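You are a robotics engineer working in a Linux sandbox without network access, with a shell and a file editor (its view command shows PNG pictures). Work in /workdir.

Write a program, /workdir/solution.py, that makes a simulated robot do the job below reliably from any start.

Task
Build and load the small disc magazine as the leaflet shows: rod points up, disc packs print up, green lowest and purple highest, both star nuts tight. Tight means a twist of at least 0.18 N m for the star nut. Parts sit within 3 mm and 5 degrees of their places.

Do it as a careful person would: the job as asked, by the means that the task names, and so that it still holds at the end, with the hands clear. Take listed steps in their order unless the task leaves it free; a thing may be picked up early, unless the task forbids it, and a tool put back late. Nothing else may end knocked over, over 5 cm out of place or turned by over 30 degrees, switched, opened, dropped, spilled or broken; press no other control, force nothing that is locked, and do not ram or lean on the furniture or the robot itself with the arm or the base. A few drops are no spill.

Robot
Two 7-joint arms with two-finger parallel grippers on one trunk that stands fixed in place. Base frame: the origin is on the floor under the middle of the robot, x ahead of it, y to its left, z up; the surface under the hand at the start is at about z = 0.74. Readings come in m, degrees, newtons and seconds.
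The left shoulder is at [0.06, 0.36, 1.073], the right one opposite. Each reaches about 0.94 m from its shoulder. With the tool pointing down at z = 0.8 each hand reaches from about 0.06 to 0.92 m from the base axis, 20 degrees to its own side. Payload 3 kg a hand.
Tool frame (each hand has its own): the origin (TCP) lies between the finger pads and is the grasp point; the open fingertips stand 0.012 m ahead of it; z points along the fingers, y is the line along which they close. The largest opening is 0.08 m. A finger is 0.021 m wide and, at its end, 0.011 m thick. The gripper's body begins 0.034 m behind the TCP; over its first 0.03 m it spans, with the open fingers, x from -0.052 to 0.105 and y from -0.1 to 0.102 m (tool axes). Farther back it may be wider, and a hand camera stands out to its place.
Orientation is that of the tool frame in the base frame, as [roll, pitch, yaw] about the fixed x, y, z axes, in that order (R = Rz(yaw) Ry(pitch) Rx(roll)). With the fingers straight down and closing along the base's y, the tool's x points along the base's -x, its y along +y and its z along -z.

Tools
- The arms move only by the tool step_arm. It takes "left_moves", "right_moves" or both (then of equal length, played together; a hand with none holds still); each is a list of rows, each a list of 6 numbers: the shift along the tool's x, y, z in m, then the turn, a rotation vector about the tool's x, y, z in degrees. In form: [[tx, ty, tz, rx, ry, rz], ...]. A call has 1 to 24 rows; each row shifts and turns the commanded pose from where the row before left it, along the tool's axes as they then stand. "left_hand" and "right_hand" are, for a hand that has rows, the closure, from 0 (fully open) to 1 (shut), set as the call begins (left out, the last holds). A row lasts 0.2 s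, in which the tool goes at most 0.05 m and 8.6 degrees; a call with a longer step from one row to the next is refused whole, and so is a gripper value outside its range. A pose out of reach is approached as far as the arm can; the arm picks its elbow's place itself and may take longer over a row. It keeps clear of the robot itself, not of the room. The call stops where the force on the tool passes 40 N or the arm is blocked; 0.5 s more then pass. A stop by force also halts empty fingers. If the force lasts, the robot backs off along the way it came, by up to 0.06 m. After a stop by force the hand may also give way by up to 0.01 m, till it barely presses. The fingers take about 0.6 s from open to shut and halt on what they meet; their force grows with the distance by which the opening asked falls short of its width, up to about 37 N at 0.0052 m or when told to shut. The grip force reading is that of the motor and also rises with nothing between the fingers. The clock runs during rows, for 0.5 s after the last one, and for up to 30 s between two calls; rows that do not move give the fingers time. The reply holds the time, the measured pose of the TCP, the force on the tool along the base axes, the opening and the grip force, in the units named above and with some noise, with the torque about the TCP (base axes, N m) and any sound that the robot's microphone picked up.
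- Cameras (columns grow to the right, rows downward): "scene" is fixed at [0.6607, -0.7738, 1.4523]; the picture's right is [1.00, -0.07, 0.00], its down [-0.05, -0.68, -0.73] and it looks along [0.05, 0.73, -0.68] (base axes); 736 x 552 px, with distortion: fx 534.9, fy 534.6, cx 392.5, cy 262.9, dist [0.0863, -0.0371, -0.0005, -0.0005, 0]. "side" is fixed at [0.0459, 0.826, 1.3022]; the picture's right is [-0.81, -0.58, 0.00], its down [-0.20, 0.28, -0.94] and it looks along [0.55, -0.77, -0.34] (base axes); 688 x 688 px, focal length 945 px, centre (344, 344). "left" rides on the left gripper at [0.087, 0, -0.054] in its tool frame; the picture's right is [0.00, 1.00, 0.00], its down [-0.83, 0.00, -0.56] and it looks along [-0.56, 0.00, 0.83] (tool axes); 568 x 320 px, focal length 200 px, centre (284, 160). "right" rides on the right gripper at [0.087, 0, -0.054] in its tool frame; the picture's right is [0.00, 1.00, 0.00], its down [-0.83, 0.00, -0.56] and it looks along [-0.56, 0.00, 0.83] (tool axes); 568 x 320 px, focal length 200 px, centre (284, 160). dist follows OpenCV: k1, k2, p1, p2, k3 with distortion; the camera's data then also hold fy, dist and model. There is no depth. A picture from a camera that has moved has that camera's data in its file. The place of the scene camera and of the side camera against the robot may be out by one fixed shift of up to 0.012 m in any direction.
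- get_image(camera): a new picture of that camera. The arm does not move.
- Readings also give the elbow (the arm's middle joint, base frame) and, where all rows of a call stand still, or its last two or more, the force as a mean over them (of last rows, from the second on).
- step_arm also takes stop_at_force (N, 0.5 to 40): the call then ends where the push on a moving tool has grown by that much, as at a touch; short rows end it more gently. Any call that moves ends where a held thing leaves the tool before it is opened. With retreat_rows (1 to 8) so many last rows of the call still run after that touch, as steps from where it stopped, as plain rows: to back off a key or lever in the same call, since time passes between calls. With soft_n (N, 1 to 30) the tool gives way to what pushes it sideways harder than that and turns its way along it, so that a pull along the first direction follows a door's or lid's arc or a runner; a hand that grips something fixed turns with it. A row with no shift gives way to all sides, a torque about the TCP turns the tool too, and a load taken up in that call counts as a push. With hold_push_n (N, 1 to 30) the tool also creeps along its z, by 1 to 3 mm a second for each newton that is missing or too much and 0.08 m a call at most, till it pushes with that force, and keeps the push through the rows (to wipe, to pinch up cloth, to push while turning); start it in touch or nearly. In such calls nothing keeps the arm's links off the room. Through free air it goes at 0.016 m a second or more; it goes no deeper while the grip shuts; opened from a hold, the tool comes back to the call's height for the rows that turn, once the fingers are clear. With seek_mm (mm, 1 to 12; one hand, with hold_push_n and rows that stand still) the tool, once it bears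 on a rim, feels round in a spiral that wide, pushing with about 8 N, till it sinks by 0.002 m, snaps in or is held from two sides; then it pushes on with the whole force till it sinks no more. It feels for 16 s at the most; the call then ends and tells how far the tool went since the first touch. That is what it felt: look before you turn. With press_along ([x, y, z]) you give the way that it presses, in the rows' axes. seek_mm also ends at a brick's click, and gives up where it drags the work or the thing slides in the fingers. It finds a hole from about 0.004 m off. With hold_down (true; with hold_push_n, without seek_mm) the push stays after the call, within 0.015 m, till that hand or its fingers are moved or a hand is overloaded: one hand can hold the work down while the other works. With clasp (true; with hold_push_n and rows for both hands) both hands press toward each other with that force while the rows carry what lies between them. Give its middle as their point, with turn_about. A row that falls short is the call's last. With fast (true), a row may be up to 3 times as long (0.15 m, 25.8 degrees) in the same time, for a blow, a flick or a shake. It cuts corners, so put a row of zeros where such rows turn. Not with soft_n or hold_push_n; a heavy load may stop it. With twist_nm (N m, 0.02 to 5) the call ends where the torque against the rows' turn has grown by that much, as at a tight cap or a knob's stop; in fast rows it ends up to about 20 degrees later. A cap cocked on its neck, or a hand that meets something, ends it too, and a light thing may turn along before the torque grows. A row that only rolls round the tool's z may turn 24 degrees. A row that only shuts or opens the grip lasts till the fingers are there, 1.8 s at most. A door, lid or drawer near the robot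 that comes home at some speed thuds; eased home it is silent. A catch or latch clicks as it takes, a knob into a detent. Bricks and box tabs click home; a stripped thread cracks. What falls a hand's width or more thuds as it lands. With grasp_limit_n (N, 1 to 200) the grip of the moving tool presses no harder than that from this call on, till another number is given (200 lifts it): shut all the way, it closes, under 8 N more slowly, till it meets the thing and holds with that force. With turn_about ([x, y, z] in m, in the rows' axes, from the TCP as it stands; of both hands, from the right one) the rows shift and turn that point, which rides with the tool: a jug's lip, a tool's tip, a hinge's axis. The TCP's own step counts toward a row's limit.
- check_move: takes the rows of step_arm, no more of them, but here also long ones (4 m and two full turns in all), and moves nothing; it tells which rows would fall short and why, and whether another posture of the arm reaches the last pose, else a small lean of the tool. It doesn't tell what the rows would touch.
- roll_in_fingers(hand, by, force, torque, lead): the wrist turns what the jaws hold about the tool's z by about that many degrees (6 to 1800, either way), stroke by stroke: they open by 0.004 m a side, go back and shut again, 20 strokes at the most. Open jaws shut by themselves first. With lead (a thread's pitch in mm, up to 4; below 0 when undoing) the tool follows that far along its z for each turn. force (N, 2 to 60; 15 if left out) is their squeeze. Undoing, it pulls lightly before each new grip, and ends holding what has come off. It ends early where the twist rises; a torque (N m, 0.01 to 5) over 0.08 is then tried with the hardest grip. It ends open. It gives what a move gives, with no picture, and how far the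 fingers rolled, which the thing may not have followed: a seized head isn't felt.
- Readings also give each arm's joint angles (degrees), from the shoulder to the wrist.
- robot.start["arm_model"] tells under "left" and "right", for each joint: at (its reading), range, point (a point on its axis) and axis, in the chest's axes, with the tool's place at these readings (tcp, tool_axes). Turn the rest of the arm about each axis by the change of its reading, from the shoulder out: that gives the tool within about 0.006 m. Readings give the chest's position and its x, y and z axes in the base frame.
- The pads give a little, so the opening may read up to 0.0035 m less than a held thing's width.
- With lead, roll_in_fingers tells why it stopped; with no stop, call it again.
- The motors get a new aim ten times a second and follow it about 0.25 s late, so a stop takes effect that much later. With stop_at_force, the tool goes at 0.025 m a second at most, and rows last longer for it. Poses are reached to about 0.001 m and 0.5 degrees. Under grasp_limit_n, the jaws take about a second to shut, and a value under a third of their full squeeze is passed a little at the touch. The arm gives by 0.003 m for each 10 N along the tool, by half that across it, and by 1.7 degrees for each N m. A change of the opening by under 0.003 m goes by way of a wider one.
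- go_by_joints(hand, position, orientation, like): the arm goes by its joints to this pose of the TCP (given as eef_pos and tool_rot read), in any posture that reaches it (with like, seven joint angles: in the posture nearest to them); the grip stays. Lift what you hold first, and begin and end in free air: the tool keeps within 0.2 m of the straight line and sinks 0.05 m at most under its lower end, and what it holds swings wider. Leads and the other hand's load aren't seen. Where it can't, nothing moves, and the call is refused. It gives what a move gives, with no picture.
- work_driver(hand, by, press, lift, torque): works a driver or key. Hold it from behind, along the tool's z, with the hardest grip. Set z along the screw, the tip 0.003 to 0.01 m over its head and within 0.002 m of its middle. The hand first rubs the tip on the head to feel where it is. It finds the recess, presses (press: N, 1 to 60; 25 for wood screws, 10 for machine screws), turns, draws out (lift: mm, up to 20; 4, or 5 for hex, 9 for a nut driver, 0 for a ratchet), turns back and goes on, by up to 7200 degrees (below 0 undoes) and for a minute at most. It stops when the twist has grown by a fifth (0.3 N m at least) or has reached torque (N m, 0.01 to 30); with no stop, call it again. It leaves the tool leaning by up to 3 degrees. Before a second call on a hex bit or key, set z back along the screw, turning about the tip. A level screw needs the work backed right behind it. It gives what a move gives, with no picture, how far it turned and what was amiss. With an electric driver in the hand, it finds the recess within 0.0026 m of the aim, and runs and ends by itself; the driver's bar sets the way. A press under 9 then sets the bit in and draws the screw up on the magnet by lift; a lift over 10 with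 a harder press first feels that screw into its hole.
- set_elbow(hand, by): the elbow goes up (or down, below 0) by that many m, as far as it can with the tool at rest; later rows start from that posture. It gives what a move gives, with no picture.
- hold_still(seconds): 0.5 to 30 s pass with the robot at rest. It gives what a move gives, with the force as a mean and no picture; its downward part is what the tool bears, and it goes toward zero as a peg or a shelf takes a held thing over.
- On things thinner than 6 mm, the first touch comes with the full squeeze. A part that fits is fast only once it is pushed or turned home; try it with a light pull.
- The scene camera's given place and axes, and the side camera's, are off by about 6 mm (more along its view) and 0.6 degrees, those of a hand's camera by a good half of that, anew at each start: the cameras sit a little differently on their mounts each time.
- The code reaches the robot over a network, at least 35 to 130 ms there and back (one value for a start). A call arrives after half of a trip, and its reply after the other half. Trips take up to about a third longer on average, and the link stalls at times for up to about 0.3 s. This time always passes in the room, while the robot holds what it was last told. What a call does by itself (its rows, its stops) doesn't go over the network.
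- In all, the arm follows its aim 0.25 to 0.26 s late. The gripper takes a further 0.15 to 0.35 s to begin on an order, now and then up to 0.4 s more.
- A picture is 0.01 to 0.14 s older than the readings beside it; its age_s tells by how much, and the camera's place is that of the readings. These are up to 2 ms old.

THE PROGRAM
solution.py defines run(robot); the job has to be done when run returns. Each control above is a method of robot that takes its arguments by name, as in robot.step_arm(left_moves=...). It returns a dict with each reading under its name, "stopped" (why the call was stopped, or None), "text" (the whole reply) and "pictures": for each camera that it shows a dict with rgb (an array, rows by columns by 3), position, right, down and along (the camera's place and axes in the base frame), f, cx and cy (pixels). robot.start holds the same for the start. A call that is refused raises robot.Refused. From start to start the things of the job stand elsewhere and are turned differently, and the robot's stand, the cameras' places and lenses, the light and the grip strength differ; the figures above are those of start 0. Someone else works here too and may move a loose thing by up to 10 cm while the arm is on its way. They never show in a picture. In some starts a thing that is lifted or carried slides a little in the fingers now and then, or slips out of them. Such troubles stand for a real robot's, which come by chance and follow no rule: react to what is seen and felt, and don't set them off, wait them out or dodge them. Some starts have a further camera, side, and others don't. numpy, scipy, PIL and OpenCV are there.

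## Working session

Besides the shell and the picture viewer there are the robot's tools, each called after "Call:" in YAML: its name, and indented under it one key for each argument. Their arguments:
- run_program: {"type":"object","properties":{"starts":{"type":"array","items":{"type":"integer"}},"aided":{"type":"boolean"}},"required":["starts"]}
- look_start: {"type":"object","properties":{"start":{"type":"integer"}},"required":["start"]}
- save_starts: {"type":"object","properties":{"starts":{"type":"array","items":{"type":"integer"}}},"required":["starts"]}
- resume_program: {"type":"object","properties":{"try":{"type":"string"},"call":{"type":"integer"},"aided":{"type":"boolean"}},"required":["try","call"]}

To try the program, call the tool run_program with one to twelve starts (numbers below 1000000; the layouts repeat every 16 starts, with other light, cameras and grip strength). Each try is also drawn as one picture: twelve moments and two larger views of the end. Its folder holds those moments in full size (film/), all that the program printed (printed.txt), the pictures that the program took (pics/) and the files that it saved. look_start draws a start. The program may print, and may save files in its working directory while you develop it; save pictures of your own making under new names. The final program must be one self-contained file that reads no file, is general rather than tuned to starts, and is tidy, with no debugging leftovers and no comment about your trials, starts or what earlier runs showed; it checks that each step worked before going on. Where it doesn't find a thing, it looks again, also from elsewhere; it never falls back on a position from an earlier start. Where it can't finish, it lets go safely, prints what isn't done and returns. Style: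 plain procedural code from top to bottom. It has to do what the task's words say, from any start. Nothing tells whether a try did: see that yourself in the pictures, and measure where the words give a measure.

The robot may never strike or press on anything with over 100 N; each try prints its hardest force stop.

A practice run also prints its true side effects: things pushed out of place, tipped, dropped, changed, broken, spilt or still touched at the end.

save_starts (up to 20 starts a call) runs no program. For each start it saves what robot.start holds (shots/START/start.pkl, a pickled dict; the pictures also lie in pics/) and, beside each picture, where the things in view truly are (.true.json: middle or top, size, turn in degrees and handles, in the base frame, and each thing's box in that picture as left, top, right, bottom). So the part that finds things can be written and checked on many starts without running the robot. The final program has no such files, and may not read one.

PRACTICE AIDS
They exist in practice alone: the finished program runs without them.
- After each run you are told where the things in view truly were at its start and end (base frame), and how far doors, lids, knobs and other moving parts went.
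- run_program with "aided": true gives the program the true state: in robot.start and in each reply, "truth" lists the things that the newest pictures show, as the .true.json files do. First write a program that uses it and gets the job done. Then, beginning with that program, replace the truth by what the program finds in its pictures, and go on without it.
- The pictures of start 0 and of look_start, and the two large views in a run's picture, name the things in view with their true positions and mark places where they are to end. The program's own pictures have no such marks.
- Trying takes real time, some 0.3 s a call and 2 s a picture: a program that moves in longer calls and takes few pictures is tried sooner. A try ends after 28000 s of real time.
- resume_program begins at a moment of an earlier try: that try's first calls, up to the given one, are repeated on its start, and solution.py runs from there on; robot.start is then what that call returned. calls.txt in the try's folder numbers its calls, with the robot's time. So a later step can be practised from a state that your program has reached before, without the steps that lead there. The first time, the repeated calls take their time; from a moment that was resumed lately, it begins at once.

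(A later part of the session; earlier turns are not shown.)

```bash
cd /workdir && ls && wc -l p?.py && cat mk.sh && cat p1.py
```

```text
__pycache__
ba0.py
data.py
dev_solution.py
devlib.py
exp1.py
geo.py
handviz.py
harness.py
lost.py
mk.sh
motion.py
moved.py
old
ortho.py
p1.py
p2.py
p3.py
p4.py
p5.py
p6.py
pics
pp.py
prog.py
prog_v1.py
runs
safe_v1.py
sheet.py
shots
showlog.py
slides.py
solution.py
start0
t.py
t1.py
t2.py
t3.py
t4.py
t5.py
t6.py
t7.py
t8.py
t9.py
tab.py
touches.py
v
viz.py
  323 p1.py
  115 p2.py
   84 p3.py
  113 p4.py
  126 p5.py
  273 p6.py
    7 pp.py
 1041 total
#!/bin/sh
cd /workdir; cat p[0-9].py > prog.py
"""Builds and loads the small disc magazine: lift cylinder, lift plate, four guide rods,
the green, red and purple disc packs, the ring plate and two star nuts."""
import cv2
import numpy as np
from numpy.linalg import inv, norm
from scipy.spatial.transform import Rotation

# ---------------------------------------------------------------- the robot

HANDS = {"left": 1, "right": -1}
OTHER = {"left": "right", "right": "left"}
ARM, WRIST_OFFSET, HAND_LENGTH = 0.716, 0.088, 0.207
OPEN = 0.08
STILL = [0.0] * 6
UP = np.array([0, 0, 1.0])
DOWN = np.diag([-1.0, 1, -1, 1])

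# ---------------------------------------------------------------- the parts

TABLE = 0.74
ROD_HOLES = [(x, y) for x in (0.018, -0.018) for y in (0.0255, -0.0255)]
POSTS = [(0, -0.052), (0, 0.052)]
BLOCK_HOLES = {"rod 1": -0.069, "rod 2": -0.023, "rod 3": 0.023, "rod 4": 0.069}
PACKS = ("green", "red", "purple")
LOOSE = ("block", "ring", *PACKS, "plate", "cylinder", "nut 1", "nut 2")
STEPS = ("cylinder", "plate", "rod", "rod", "rod", "rod", *PACKS, "ring", "nut", "nut")

# How the colour changes across an outline, from outside to inside; ANY takes every change.
LIGHT, DARK, ANY = (0.4, 0.4, 0.4), (-0.4, -0.4, -0.4), (0, 0, 0)
PALE, BLUE, YELLOW, GREEN, RED, PURPLE = (-0.3, 0, 1), (-1, 0, 1), (1, 0, -1), (-1, 1, 0), (1, -1, 0), (0, -1, 1)

# Each part is a list of upright prisms: x, y, half length, half width, corner radius, foot, top, edge colour.
# A prism without height is an outline on a face that looks up; one without a colour is not looked for.
SHAPES = {
    "base": [(0, 0, 0.0497, 0.0897, 0.004, 0.0005, 0.007, DARK), (0, 0, 0.0341, 0.0662, 0.004, 0.0272, 0.0272, LIGHT),
             (0, 0, 0.0133, 0.0133, 0.0133, 0.0265, 0.0265, DARK)]
            + [(x, y, 0.0054, 0.0054, 0.0054, 0.0267, 0.0267, DARK) for x, y in ROD_HOLES]
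            + [(x, y, 0.007, 0.007, 0.007, 0.07, 0.105, ANY) for x, y in POSTS]
            + [(x, y, 0.0027, 0.0027, 0.0027, 0.105, 0.1205, ANY) for x, y in POSTS],
    "block": [(0, 0, 0.095, 0.03, 0.004, 0.0274, 0.0274, PALE)],
    "rod": [(0, 0, 0.005, 0.005, 0.005, 0, 0.098, ANY), (0, 0, 0.003, 0.003, 0.003, 0.098, 0.106, None)],
    "cylinder": [(0, 0, 0.0125, 0.0125, 0.0125, 0.001, 0.034, BLUE), (0, 0, 0.0089, 0.0089, 0.0089, 0.0355, 0.0355, YELLOW),
                 (0, 0, 0.004, 0.004, 0.004, 0.037, 0.049, None)],
    "plate": [(0, 0, 0.0245, 0.0245, 0.0245, 0.0128, 0.0128, PALE), (0, 0, 0.0048, 0.0048, 0.0048, 0.0134, 0.0134, DARK),
              (0, 0, 0.0245, 0.0245, 0.0245, 0, 0.0134, None)],
    "green": [(0, 0, 0.0246, 0.0246, 0.0246, 0.0006, 0.0143, GREEN)],
    "red": [(0, 0, 0.0246, 0.0246, 0.0246, 0.0006, 0.0143, RED)],
    "purple": [(0, 0, 0.0246, 0.0246, 0.0246, 0.0006, 0.0143, PURPLE)],
    "ring": [(0, 0, 0.0286, 0.0656, 0.008, 0, 0.0091, DARK)],
    "nut": [(0, 0, 0.0135, 0.0135, 0.0135, 0.0065, 0.0172, RED), (0, 0, 0.0032, 0.0032, 0.0032, 0.0172, 0.0172, DARK),
            (0, 0, 0.0095, 0.0095, 0.0095, 0, 0.0065, None)],
}

# Colours as log(red / green) and log(blue / green), taken against the wood of the table.
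HUES = {"wood": (0, 0), "grey": (-0.15, 0.29), "blue": (-0.32, 0.78), "green": (-0.68, -0.04),
        "red": (0.75, 0.24), "purple": (0.16, 0.83), "orange": (0.48, -0.34)}

state = {}


class Mishap(Exception):
    """A step went wrong and is to be begun again."""


class Stuck(Exception):
    """The job cannot be finished."""


def call(name, **arguments):
    reply = getattr(state["robot"], name)(**arguments)
    if "left_eef_pos" in reply:
        state["reading"] = reply
    return reply


def reading(hand, name):
    return state["reading"][hand + "_" + name]


def kind_of(name):
    return name.split()[0]


# ---------------------------------------------------------------- geometry
# Frames are 4 x 4 matrices, or stacks of them. A part's origin is the middle of its underside.

def unit(vectors):
    return vectors / (norm(vectors, axis=-1, keepdims=True) + 1e-12)


def rotated(vectors):
    """Frames at the origin, turned by rotation vectors in degrees."""
    vectors = np.array(vectors, float)
    frames = np.tile(np.eye(4), vectors.shape[:-1] + (1, 1))
    frames[..., :3, :3] = Rotation.from_rotvec(vectors.reshape(-1, 3), degrees=True).as_matrix().reshape(vectors.shape + (3,))
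    return frames


def turn(axis, degrees):
    return rotated(np.multiply.outer(degrees, np.eye(3)["xyz".index(axis)]))


def shifted(frames, by):
    offsets = np.zeros(np.shape(by)[:-1] + (4, 4))
    offsets[..., :3, 3] = by
    return frames + offsets


def upright(x, y, z=0.0, yaw=0.0):
    return shifted(turn("z", yaw), (x, y, z))


def at_height(frame, z):
    return shifted(frame, (z - frame[2, 3]) * UP)


def heading(frames):
    return np.degrees(np.arctan2(frames[..., 1, 0], frames[..., 0, 0]))


def is_upright(frame):
    return frame[2, 2] > 0.9999


def carried(frames, points):
    return np.asarray(points) @ np.swapaxes(frames[..., :3, :3], -1, -2) + frames[..., None, :3, 3]


def outside(x, y, half_x, half_y, radius):
    """Signed distance from the outline of a rounded rectangle."""
    x, y = np.abs(x) - half_x + radius, np.abs(y) - half_y + radius
    return np.hypot(np.maximum(x, 0), np.maximum(y, 0)) + np.minimum(np.maximum(x, y), 0) - radius


def rim(half_x, half_y, radius):
    """Points and outward normals along a rounded rectangle."""
    angles = np.linspace(0, 2 * np.pi, int(18 + 1000 * radius), endpoint=False)
    normals = np.c_[np.cos(angles), np.sin(angles)]
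    if radius == half_x == half_y:
        return normals * radius, normals
    points, normals = [], []
    for side in (-1, 1):
        points += [(side * half_x, y) for y in np.linspace(-1, 1, int(600 * half_y)) * (half_y - radius)]
        normals += [(side, 0)] * (len(points) - len(normals))
        points += [(x, side * half_y) for x in np.linspace(-1, 1, int(600 * half_x)) * (half_x - radius)]
        normals += [(0, side)] * (len(points) - len(normals))
    return np.array(points), np.array(normals, float)


def skin(kind):
    """Points on the sides of a loose part."""
    points = []
    for _, _, half_x, half_y, radius, foot, top, _ in SHAPES[kind]:
        around = rim(half_x, half_y, radius)[0]
        if top > foot:
            points += [(*point, z) for index, z in enumerate(np.linspace(foot, top, int((top - foot) / 0.007) + 2))
                       for point in around[index % 4::4]]
    return np.array(points)


def tool_of(hand):
    angles = Rotation.from_euler("xyz", reading(hand, "tool_rot"), degrees=True)
    return shifted(rotated(angles.as_rotvec(degrees=True)), reading(hand, "eef_pos"))


def shoulder(hand):
    return np.add(state["robot"].start["chest position"], state["robot"].start["arm_model"][hand]["point"][0])


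def bearing(hand, places):
    away = np.asarray(places)[..., :2] - shoulder(hand)[:2]
    return np.degrees(np.arctan2(away[..., 1], away[..., 0]))


def as_poses(hand, tools, last_joint=-45):
    """Tool frames as x, y, z, lean about x and y, and yaw on the turn that puts the last joint nearest to that angle."""
    axis = tools[..., :3, 2]
    lean = unit(np.cross(axis, UP)) * np.degrees(np.arccos(np.clip(-axis[..., 2:], -1, 1)))
    middle = bearing(hand, tools[..., :3, 3]) + HANDS[hand] * last_joint
    yaw = middle + (heading(rotated(-lean) @ tools @ DOWN) - middle + 180) % 360 - 180
    return np.concatenate([tools[..., :3, 3], lean[..., :2], yaw[..., None]], -1)


def as_tools(poses):
    poses = np.asarray(poses, float)
    return shifted(rotated(poses[..., 3:] * (1, 1, 0)) @ turn("z", poses[..., 5]) @ DOWN, poses[..., :3])


def wrist(hand, tools):
    axis = tools[..., :3, 2]
    flange = tools[..., :3, 3] - HAND_LENGTH * axis
    return flange - WRIST_OFFSET * unit(np.cross(axis, np.cross(flange - shoulder(hand), axis)))


def spare_reach(hand, tools):
    return ARM - norm(wrist(hand, tools) - shoulder(hand), axis=-1)


def within_reach(hand, tools, spare):
    """The tool frames, drawn in toward the shoulder where the arm is too short for them."""
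    inward = unit((shoulder(hand) - tools[..., :3, 3]) * (1, 1, 0))
    for _ in range(3):
        tools = shifted(tools, inward * np.maximum(spare - spare_reach(hand, tools), 0)[..., None])
    return tools


# ---------------------------------------------------------------- pictures

def finger_corners(width):
    return [np.array([(x, side * (width / 2 + out), z) for x in (-0.0105, 0.0105)
                      for out, z in ((0, 0.012), (0.011, 0.012), (0, -0.034), (0.026, -0.034))]) for side in (-1, 1)]


def lens(view):
    """Place, axes and zoom of a view's camera, corrected by what is known of its mount."""
    mount = state["mounts"].get(view["hand"], np.zeros(7))
    return (view["position"] + view["axes"] @ mount[:3],
            view["axes"] @ Rotation.from_rotvec(mount[3:6]).as_matrix(), 1 + mount[6])


def project(view, points):
    eye, axes, zoom = lens(view)
    local = (points - eye) @ axes
    flat = local[..., :2] / np.maximum(local[..., 2:], 1e-3)
    square = np.minimum(np.sum(flat ** 2, -1, keepdims=True), 1)
    return view["centre"] + zoom * view["focal"] * flat * (1 + view["dist"][0] * square + view["dist"][1] * square ** 2)


def sample(image, pixels, method=cv2.INTER_LINEAR):
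    return cv2.remap(image, np.float32(np.clip(pixels, -9, 9999)), None, method)


def paint(mask, view, points, margin):
    """Clears the part of a picture's mask that the hull of the points covers, with a margin in pixels."""
    hull = cv2.convexHull(np.int32(np.clip(project(view, points), -9999, 9999) + 0.5))
    cv2.fillPoly(mask, [hull], 0)
    cv2.polylines(mask, [hull], True, 0, 2 * margin)


def as_view(hand, picture):
    rgb = np.float32(picture["rgb"])
    logs = np.log(rgb + 8)
    hue = (logs[..., [0, 2]] - logs[..., 1:2]).reshape(-1, 2)
    warm = (np.abs(hue[:, 0] - 0.18) < 0.17) & (np.abs(hue[:, 1] + 0.36) < 0.2)
    view = {"hand": hand, "maps": {}, "rgb": cv2.GaussianBlur(rgb, (0, 0), 0.7), "position": np.array(picture["position"]),
            "axes": Rotation.from_matrix(np.c_[picture["right"], picture["down"], picture["along"]]).as_matrix(),
            "focal": np.array([picture["f"], picture.get("fy", picture["f"])]), "dist": picture.get("dist", (0, 0)),
            "centre": np.array([picture["cx"], picture["cy"]]) - 0.5, "clear": np.zeros(rgb.shape[:2], np.float32),
            "wood": np.median(logs.reshape(-1, 3)[warm] if warm.any() else logs.reshape(-1, 3), axis=0)}
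    view["clear"][2:-20, 2:-2] = 1
    for corners in finger_corners(reading(hand, "width")):
        paint(view["clear"], view, carried(tool_of(hand), corners), 3 if hand in state["mounts"] else 15)
    return view


def look(hand):
    return as_view(hand, call("get_image", camera=hand)["pictures"][hand])


def colour_masks(view, rgb):
    """One mask for each colour, from pixels of that view."""
    logs = np.log(rgb + 8) - view["wood"]
    hue = logs[..., [0, 2]] - logs[..., 1:2]
    nearest = np.argmin([np.sum((hue - colour) ** 2, -1) for colour in HUES.values()], axis=0)
    black = (logs.mean(-1) < -0.75) & (nearest < 2)
    return dict({name: ~black & (nearest == index) for index, name in enumerate(HUES)}, black=black)


# ---------------------------------------------------------------- finding upright parts roughly, by colour and size

CELL = 0.003
MAP_X, MAP_Y = np.meshgrid(np.arange(0.42, 1.12, CELL), np.arange(-0.78, 0.78, CELL), indexing="ij")

# For each part: its colour, the height at which that is mapped, the turns to try and the least score.
SEARCH = {"base": ("black", 0.007, range(-90, 90, 6), 0.45), "block": ("grey", 0.02, range(0, 180, 6), 0.5),
          "ring": ("black", 0.007, range(0, 180, 6), 0.5), "plate": ("grey", 0.011, [0], 0.55),
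          "cylinder": ("blue", 0.02, [0], 0.2), "nut": ("orange", 0.013, [0], 0.35),
          **{colour: (colour, 0.011, [0], 0.35) for colour in PACKS}}


def colour_maps(view, height):
    """The view as seen from straight above at that height over the table, as one mask for each colour."""
    pixels = project(view, np.dstack([MAP_X, MAP_Y, np.full_like(MAP_X, TABLE + height)]))
    clear = sample(view["clear"], pixels) > 0.5
    return {name: np.float32(clear & mask) for name, mask in colour_masks(view, sample(view["rgb"], pixels)).items()}


def stencils(kind, yaw):
    """Weights that score a part's colour against its surroundings, and the band around the part."""
    size = SHAPES[kind][0][2:5]
    cells = int((np.hypot(*size[:2]) + 0.016) / CELL)
    across, along = np.mgrid[-cells:cells + 1, -cells:cells + 1] * CELL
    x, y = np.moveaxis(np.dstack([across, along]) @ turn("z", yaw)[:2, :2], -1, 0)
    edge = outside(x, y, *size)
    body, band = edge < -0.001, (edge > 0.004) & (edge < 0.016)
    core = {"base": outside(x, y, 0.0343, 0.0663, 0), "ring": np.hypot(x, y) - 0.021}.get(kind)
    if core is None:
        weights = body / body.sum() - band / band.sum()
    else:
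        body, hole = body & (core > 0.002), core < -0.005
        weights = body / body.sum() - 0.6 * band / band.sum() - 0.6 * hole / hole.sum()
    return np.float32(weights), np.float32(band / band.sum())


def candidates(kind, view):
    """The likeliest places of a part on the table in one view, as (score, frame)."""
    colour, height, yaws, least = SEARCH[kind]
    if height not in view["maps"]:
        view["maps"][height] = colour_maps(view, height)
    maps = view["maps"][height]
    scores = np.array([cv2.filter2D(maps[colour], -1, stencils(kind, yaw)[0], borderType=cv2.BORDER_CONSTANT) for yaw in yaws])
    best, found = scores.max(0), []
    for _ in range(8):
        cell = np.unravel_index(best.argmax(), best.shape)
        if best[cell] < least:
            break
        yaw = yaws[scores[:, cell[0], cell[1]].argmax()]
        band = stencils(kind, yaw)[1]
        wood = np.sum(band * cv2.getRectSubPix(maps["wood"], band.shape, (float(cell[1]), float(cell[0]))))
        if wood > 0.2:
            found.append((best[cell] + 0.2 * wood, upright(MAP_X[cell], MAP_Y[cell], TABLE, yaw)))
        best[np.hypot(MAP_X - MAP_X[cell], MAP_Y - MAP_Y[cell]) < 1.7 * max(SHAPES[kind][0][2:4])] = 0
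    return found
```

```bash
cd /workdir && cat p2.py && cat p3.py
```

```text
# ---------------------------------------------------------------- fitting a part's outline to a picture

def outline(kind, eye):
    """Rows of point, outward normal, tangent and edge colour for a part seen from eye, in the part's frame."""
    rows = []
    for x, y, half_x, half_y, radius, foot, top, colour in (prism for prism in SHAPES[kind] if prism[-1]):
        points, normals = rim(half_x, half_y, radius)
        points = points + (x, y)
        facing = np.sum(normals * (eye[:2] - points), axis=1) > 0
        for height, side, seen in ((foot, -1, eye[2] < foot < top), (top, 1, eye[2] > top)):
            rows += [[*point, height, *normal * seen, side * (not seen), -normal[1], normal[0], 0, *colour]
                     for point, normal in zip(points[facing != seen], normals[facing != seen]) if foot < top or eye[2] > top]
        sight = eye[:2] - (x, y)
        if half_x == radius and top - foot > 0.011 and np.hypot(*sight) > 2 * radius:
            for side in (-1, 1):
                angle = np.arctan2(sight[1], sight[0]) + side * np.arccos(radius / np.hypot(*sight))
                rows += [[x + radius * np.cos(angle), y + radius * np.sin(angle), height, np.cos(angle), np.sin(angle), 0, 0, 0, 1, *colour]
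                         for height in np.arange(foot + 0.002, top - 0.001, 0.003)]
    return np.array(rows).reshape(-1, 12)


def edge_profiles(kind, frame, view, span):
    """Outline points, their pixels, the ways across the outline, and the edge strength up to span pixels from it."""
    rows = outline(kind, carried(np.linalg.inv(frame), lens(view)[0]))
    rows = rows[sample(view["clear"], project(view, carried(frame, rows[None, :, :3])))[0] > 0.5]
    if len(rows) < 8:
        return None
    pixels = project(view, carried(frame, rows[:, :3]))
    outward, along = (project(view, carried(frame, rows[:, :3] + 1e-4 * rows[:, k:k + 3])) - pixels for k in (3, 6))
    across = along[:, ::-1] * (-1, 1) / np.linalg.norm(along, axis=1, keepdims=True)
    across *= np.sign(np.sum(across * outward, axis=1, keepdims=True))
    steps = np.arange(-4 * span - 2, 4 * span + 3) / 4
    colours = sample(view["rgb"], pixels[:, None] + across[:, None] * steps[:, None], cv2.INTER_CUBIC)
    change = (colours[:, :-4] - colours[:, 4:]) * 100 / np.exp(view["wood"].mean())
    strength = np.where(rows[:, 9:].any(1)[:, None], np.sum(change * rows[:, None, 9:], -1), 0.6 * np.linalg.norm(change, axis=-1))
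    return rows[:, :3], pixels, across, strength


def matches(kind, frame, view, span):
    """The edges found near the outline: view, part points, pixels, ways across and the share of points that lie on one."""
    profiles = edge_profiles(kind, frame, view, span)
    if profiles is None:
        return view, np.zeros((0, 3)), np.zeros((0, 2)), np.zeros((0, 2)), 0.0
    points, pixels, across, strength = profiles
    peak = np.clip(strength.argmax(1), 1, strength.shape[1] - 2)
    before, top, after = (strength[np.arange(len(peak)), peak + k] for k in (-1, 0, 1))
    offset = (peak + 0.5 * (before - after) / np.minimum(before - 2 * top + after, -1e-6)) / 4 - span
    good = (top > 2.5) & (top >= before) & (top >= after)
    return view, points[good], (pixels + across * offset[:, None])[good], across[good], np.mean(good & (np.abs(offset) < 1.2))


def slopes(view, points, across, pivot):
    """How far edge points move across the outline, in pixels, for each shift and turn about the pivot."""
    pixels = project(view, points)
    shift = np.stack([np.sum((project(view, points + 1e-5 * axis) - pixels) * across, 1) / 1e-5 for axis in np.eye(3)], axis=1)
    return np.c_[shift, np.cross(points - pivot, shift)]


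def displaced(frame, twist):
    frame = frame.copy()
    frame[:3, :3] = Rotation.from_rotvec(twist[3:]).as_matrix() @ frame[:3, :3]
    frame[:3, 3] += twist[:3]
    return frame


def adjust(frame, sights, freedom, cameras=()):
    """Moves the frame along the twists in freedom, and the mounts of the given cameras, onto the matched edges."""
    spread = np.array([0.005] * 3 + [0.008] * 3 + [0.003])
    for _ in range(5):
        design, misses = [], []
        for view, points, found, across, _ in sights:
            points = carried(frame, points)
            pixels = project(view, points)
            eye, axes, _ = lens(view)
            seen = slopes(view, points, across, eye)
            mount = np.c_[-seen[:, :3] @ axes, -seen[:, 3:] @ axes, np.sum((pixels - view["centre"]) * across, 1)] * spread
            design.append(np.hstack([slopes(view, points, across, frame[:3, 3]) @ freedom.T]
                                    + [mount * (view["camera"] == camera) for camera in cameras]))
            misses.append(np.sum((found - pixels) * across, 1))
        design, misses = np.vstack(design), np.concatenate(misses)
        if not len(misses):
            break
        weighted = design.T / (0.25 + misses ** 2 * min(1, 0.25 / np.median(misses ** 2 + 1e-6)))
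        so_far = np.concatenate([np.zeros(len(freedom))] + [state["mounts"][camera] / spread for camera in cameras])
        step = np.linalg.solve(weighted @ design + np.eye(len(so_far)), weighted @ misses - so_far)
        frame = displaced(frame, step[:len(freedom)] @ freedom)
        for camera, change in zip(cameras, step[len(freedom):].reshape(-1, 7)):
            state["mounts"][camera] += change * spread
    return frame


def on_table(kind):
    """The ways in which a part can move on the table, as twists of a likely size."""
    turns = SHAPES[kind][0][2] != SHAPES[kind][0][3]
    return np.diag([0.01, 0.01, 0, 0, 0, 0.1 * turns])[[0, 1, 5]]


def fit(kind, frame, view, freedom, search=0.6):
    """The frame near the given one at which the part's outline lies on edges, and the share of it that does."""
    span = 14
    profiles = edge_profiles(kind, frame, view, span)
    if profiles is None:
        return frame, 0.0
    points, _, across, strength = profiles
    strength = np.sqrt(np.clip(cv2.blur(np.float32(strength), (5, 1)), 0, 30))
    strength[:, [0, -1]] = 0
    steps = np.linspace(-search, search, 25)
    trials = np.stack(np.meshgrid(steps, steps, steps[::3] * freedom[2].any()), -1).reshape(-1, 3) @ freedom[:3]
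    moves = np.clip(trials @ slopes(view, carried(frame, points), across, frame[:3, 3]).T, -span, span)
    frame = displaced(frame, trials[strength[np.arange(len(points)), np.int32(4 * (moves + span) + 0.5)].sum(1).argmax()])
    for span in (3, 2, 2):
        frame = adjust(frame, [matches(kind, frame, view, span)], freedom)
    return frame, matches(kind, frame, view, 2)[-1]


# ---------------------------------------------------------------- moving

TRAVEL_HEIGHT = 0.93


def rows_along(way):
    axes = tool_axes(way)
    shifts = np.einsum("nij,ni->nj", axes[:-1], np.diff(way[:, :3], axis=0))
    turns = Rotation.from_matrix(axes[:-1].transpose(0, 2, 1) @ axes[1:]).as_rotvec(degrees=True)
    return np.c_[shifts, turns].tolist()


def move(hand, goal, step=0.04, rest=2, **options):
    """Moves the tool along a line, bent inward where that would be out of reach. False if the move was stopped."""
    way = np.linspace(pose(hand), unwound(hand, goal), 60)
    way[1:-1] = within_reach(hand, way[1:-1], min(0.02, *spare_reach(hand, way[[0, -1]])) - 0.002)
    change = np.diff(way, axis=0)
    effort = np.maximum(np.linalg.norm(change[:, :3], axis=1) / step, np.abs(change[:, 3:]).sum(1) / 8)
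    effort = np.r_[0, np.cumsum(effort + 1e-9)]
    marks = np.linspace(0, effort[-1], int(effort[-1]) + 2)
    rows = rows_along(np.column_stack([np.interp(marks, effort, column) for column in way.T])) + [STILL] * rest
    for first in range(0, len(rows), 24):
        if call("step_arm", **{hand + "_moves": rows[first:first + 24]}, **options)["stopped"]:
            return False
    return True


def at_height(tool, z):
    return np.r_[tool[:2], z, tool[3:]]


def set_jaws(hand, width):
    call("step_arm", **{hand + "_moves": [STILL], hand + "_hand": float(np.clip(1 - width / OPEN, 0, 1))})


def settle(hand, tool, point=(0, 0, 0), tolerance=0.0003):
    """Works off the error that a move leaves, so that a point riding with the tool is where that pose would put it."""
    goal = carried(tool_frame(tool), point)
    for gain in (1, 0.7, 0.7, 0.7, 0.7):
        now = pose(hand)
        error = unwound(hand, tool) - now
        if np.abs(error[3:]).max() < 0.45:
            error = np.r_[goal - carried(tool_frame(now), point), 0, 0, 0]
            if np.hypot(*error[:2]) < tolerance and abs(error[2]) < 0.0012:
                return True
        if np.linalg.norm(error[:3]) > 0.012 or not move(hand, now + gain * error, stop_at_force=8):
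            return False
    return np.hypot(*(goal - carried(tool_frame(pose(hand)), point))[:2]) < 0.002


def feel_down(hand, z, force=4, step=0.005):
    """Lowers the tool to that height, or till it touches something. True if it touched."""
    return not move(hand, at_height(pose(hand), z), step, 0, stop_at_force=force)


def rise(hand, z=TRAVEL_HEIGHT):
    """Lifts the tool straight up, slowly at first. False if the move was stopped."""
    if pose(hand)[2] > z - 0.02:
        return True
    return (move(hand, at_height(pose(hand), pose(hand)[2] + 0.02), 0.007, 0)
            and move(hand, within_reach(hand, at_height(pose(hand), z), 0), 0.025, 0))


def park(hand):
    goal = np.array([0.5, 0.42 * HANDS[hand], 1.05, 0, 0, 0])
    if np.linalg.norm(pose(hand)[:3] - goal[:3]) > 0.03:
        rise(hand)
        move(hand, goal, rest=0)


def travel(hand, goal, **options):
    """Goes over everything on the table to a pose high above it; the other hand makes way. False if stopped."""
    other = "left" if hand == "right" else "right"
    if HANDS[other] * (pose(other)[1] - goal[1]) < 0.45 or HANDS[other] * pose(other)[1] < 0.25:
        park(other)
    return rise(hand, min(goal[2], TRAVEL_HEIGHT)) and move(hand, goal, **options)


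def look_from(hand, goal):
    rise(hand, min(goal[2], TRAVEL_HEIGHT))
    travel(hand, within_reach(hand, goal, 0.005), **{hand + "_hand": 0.0})
    return look(hand)
```

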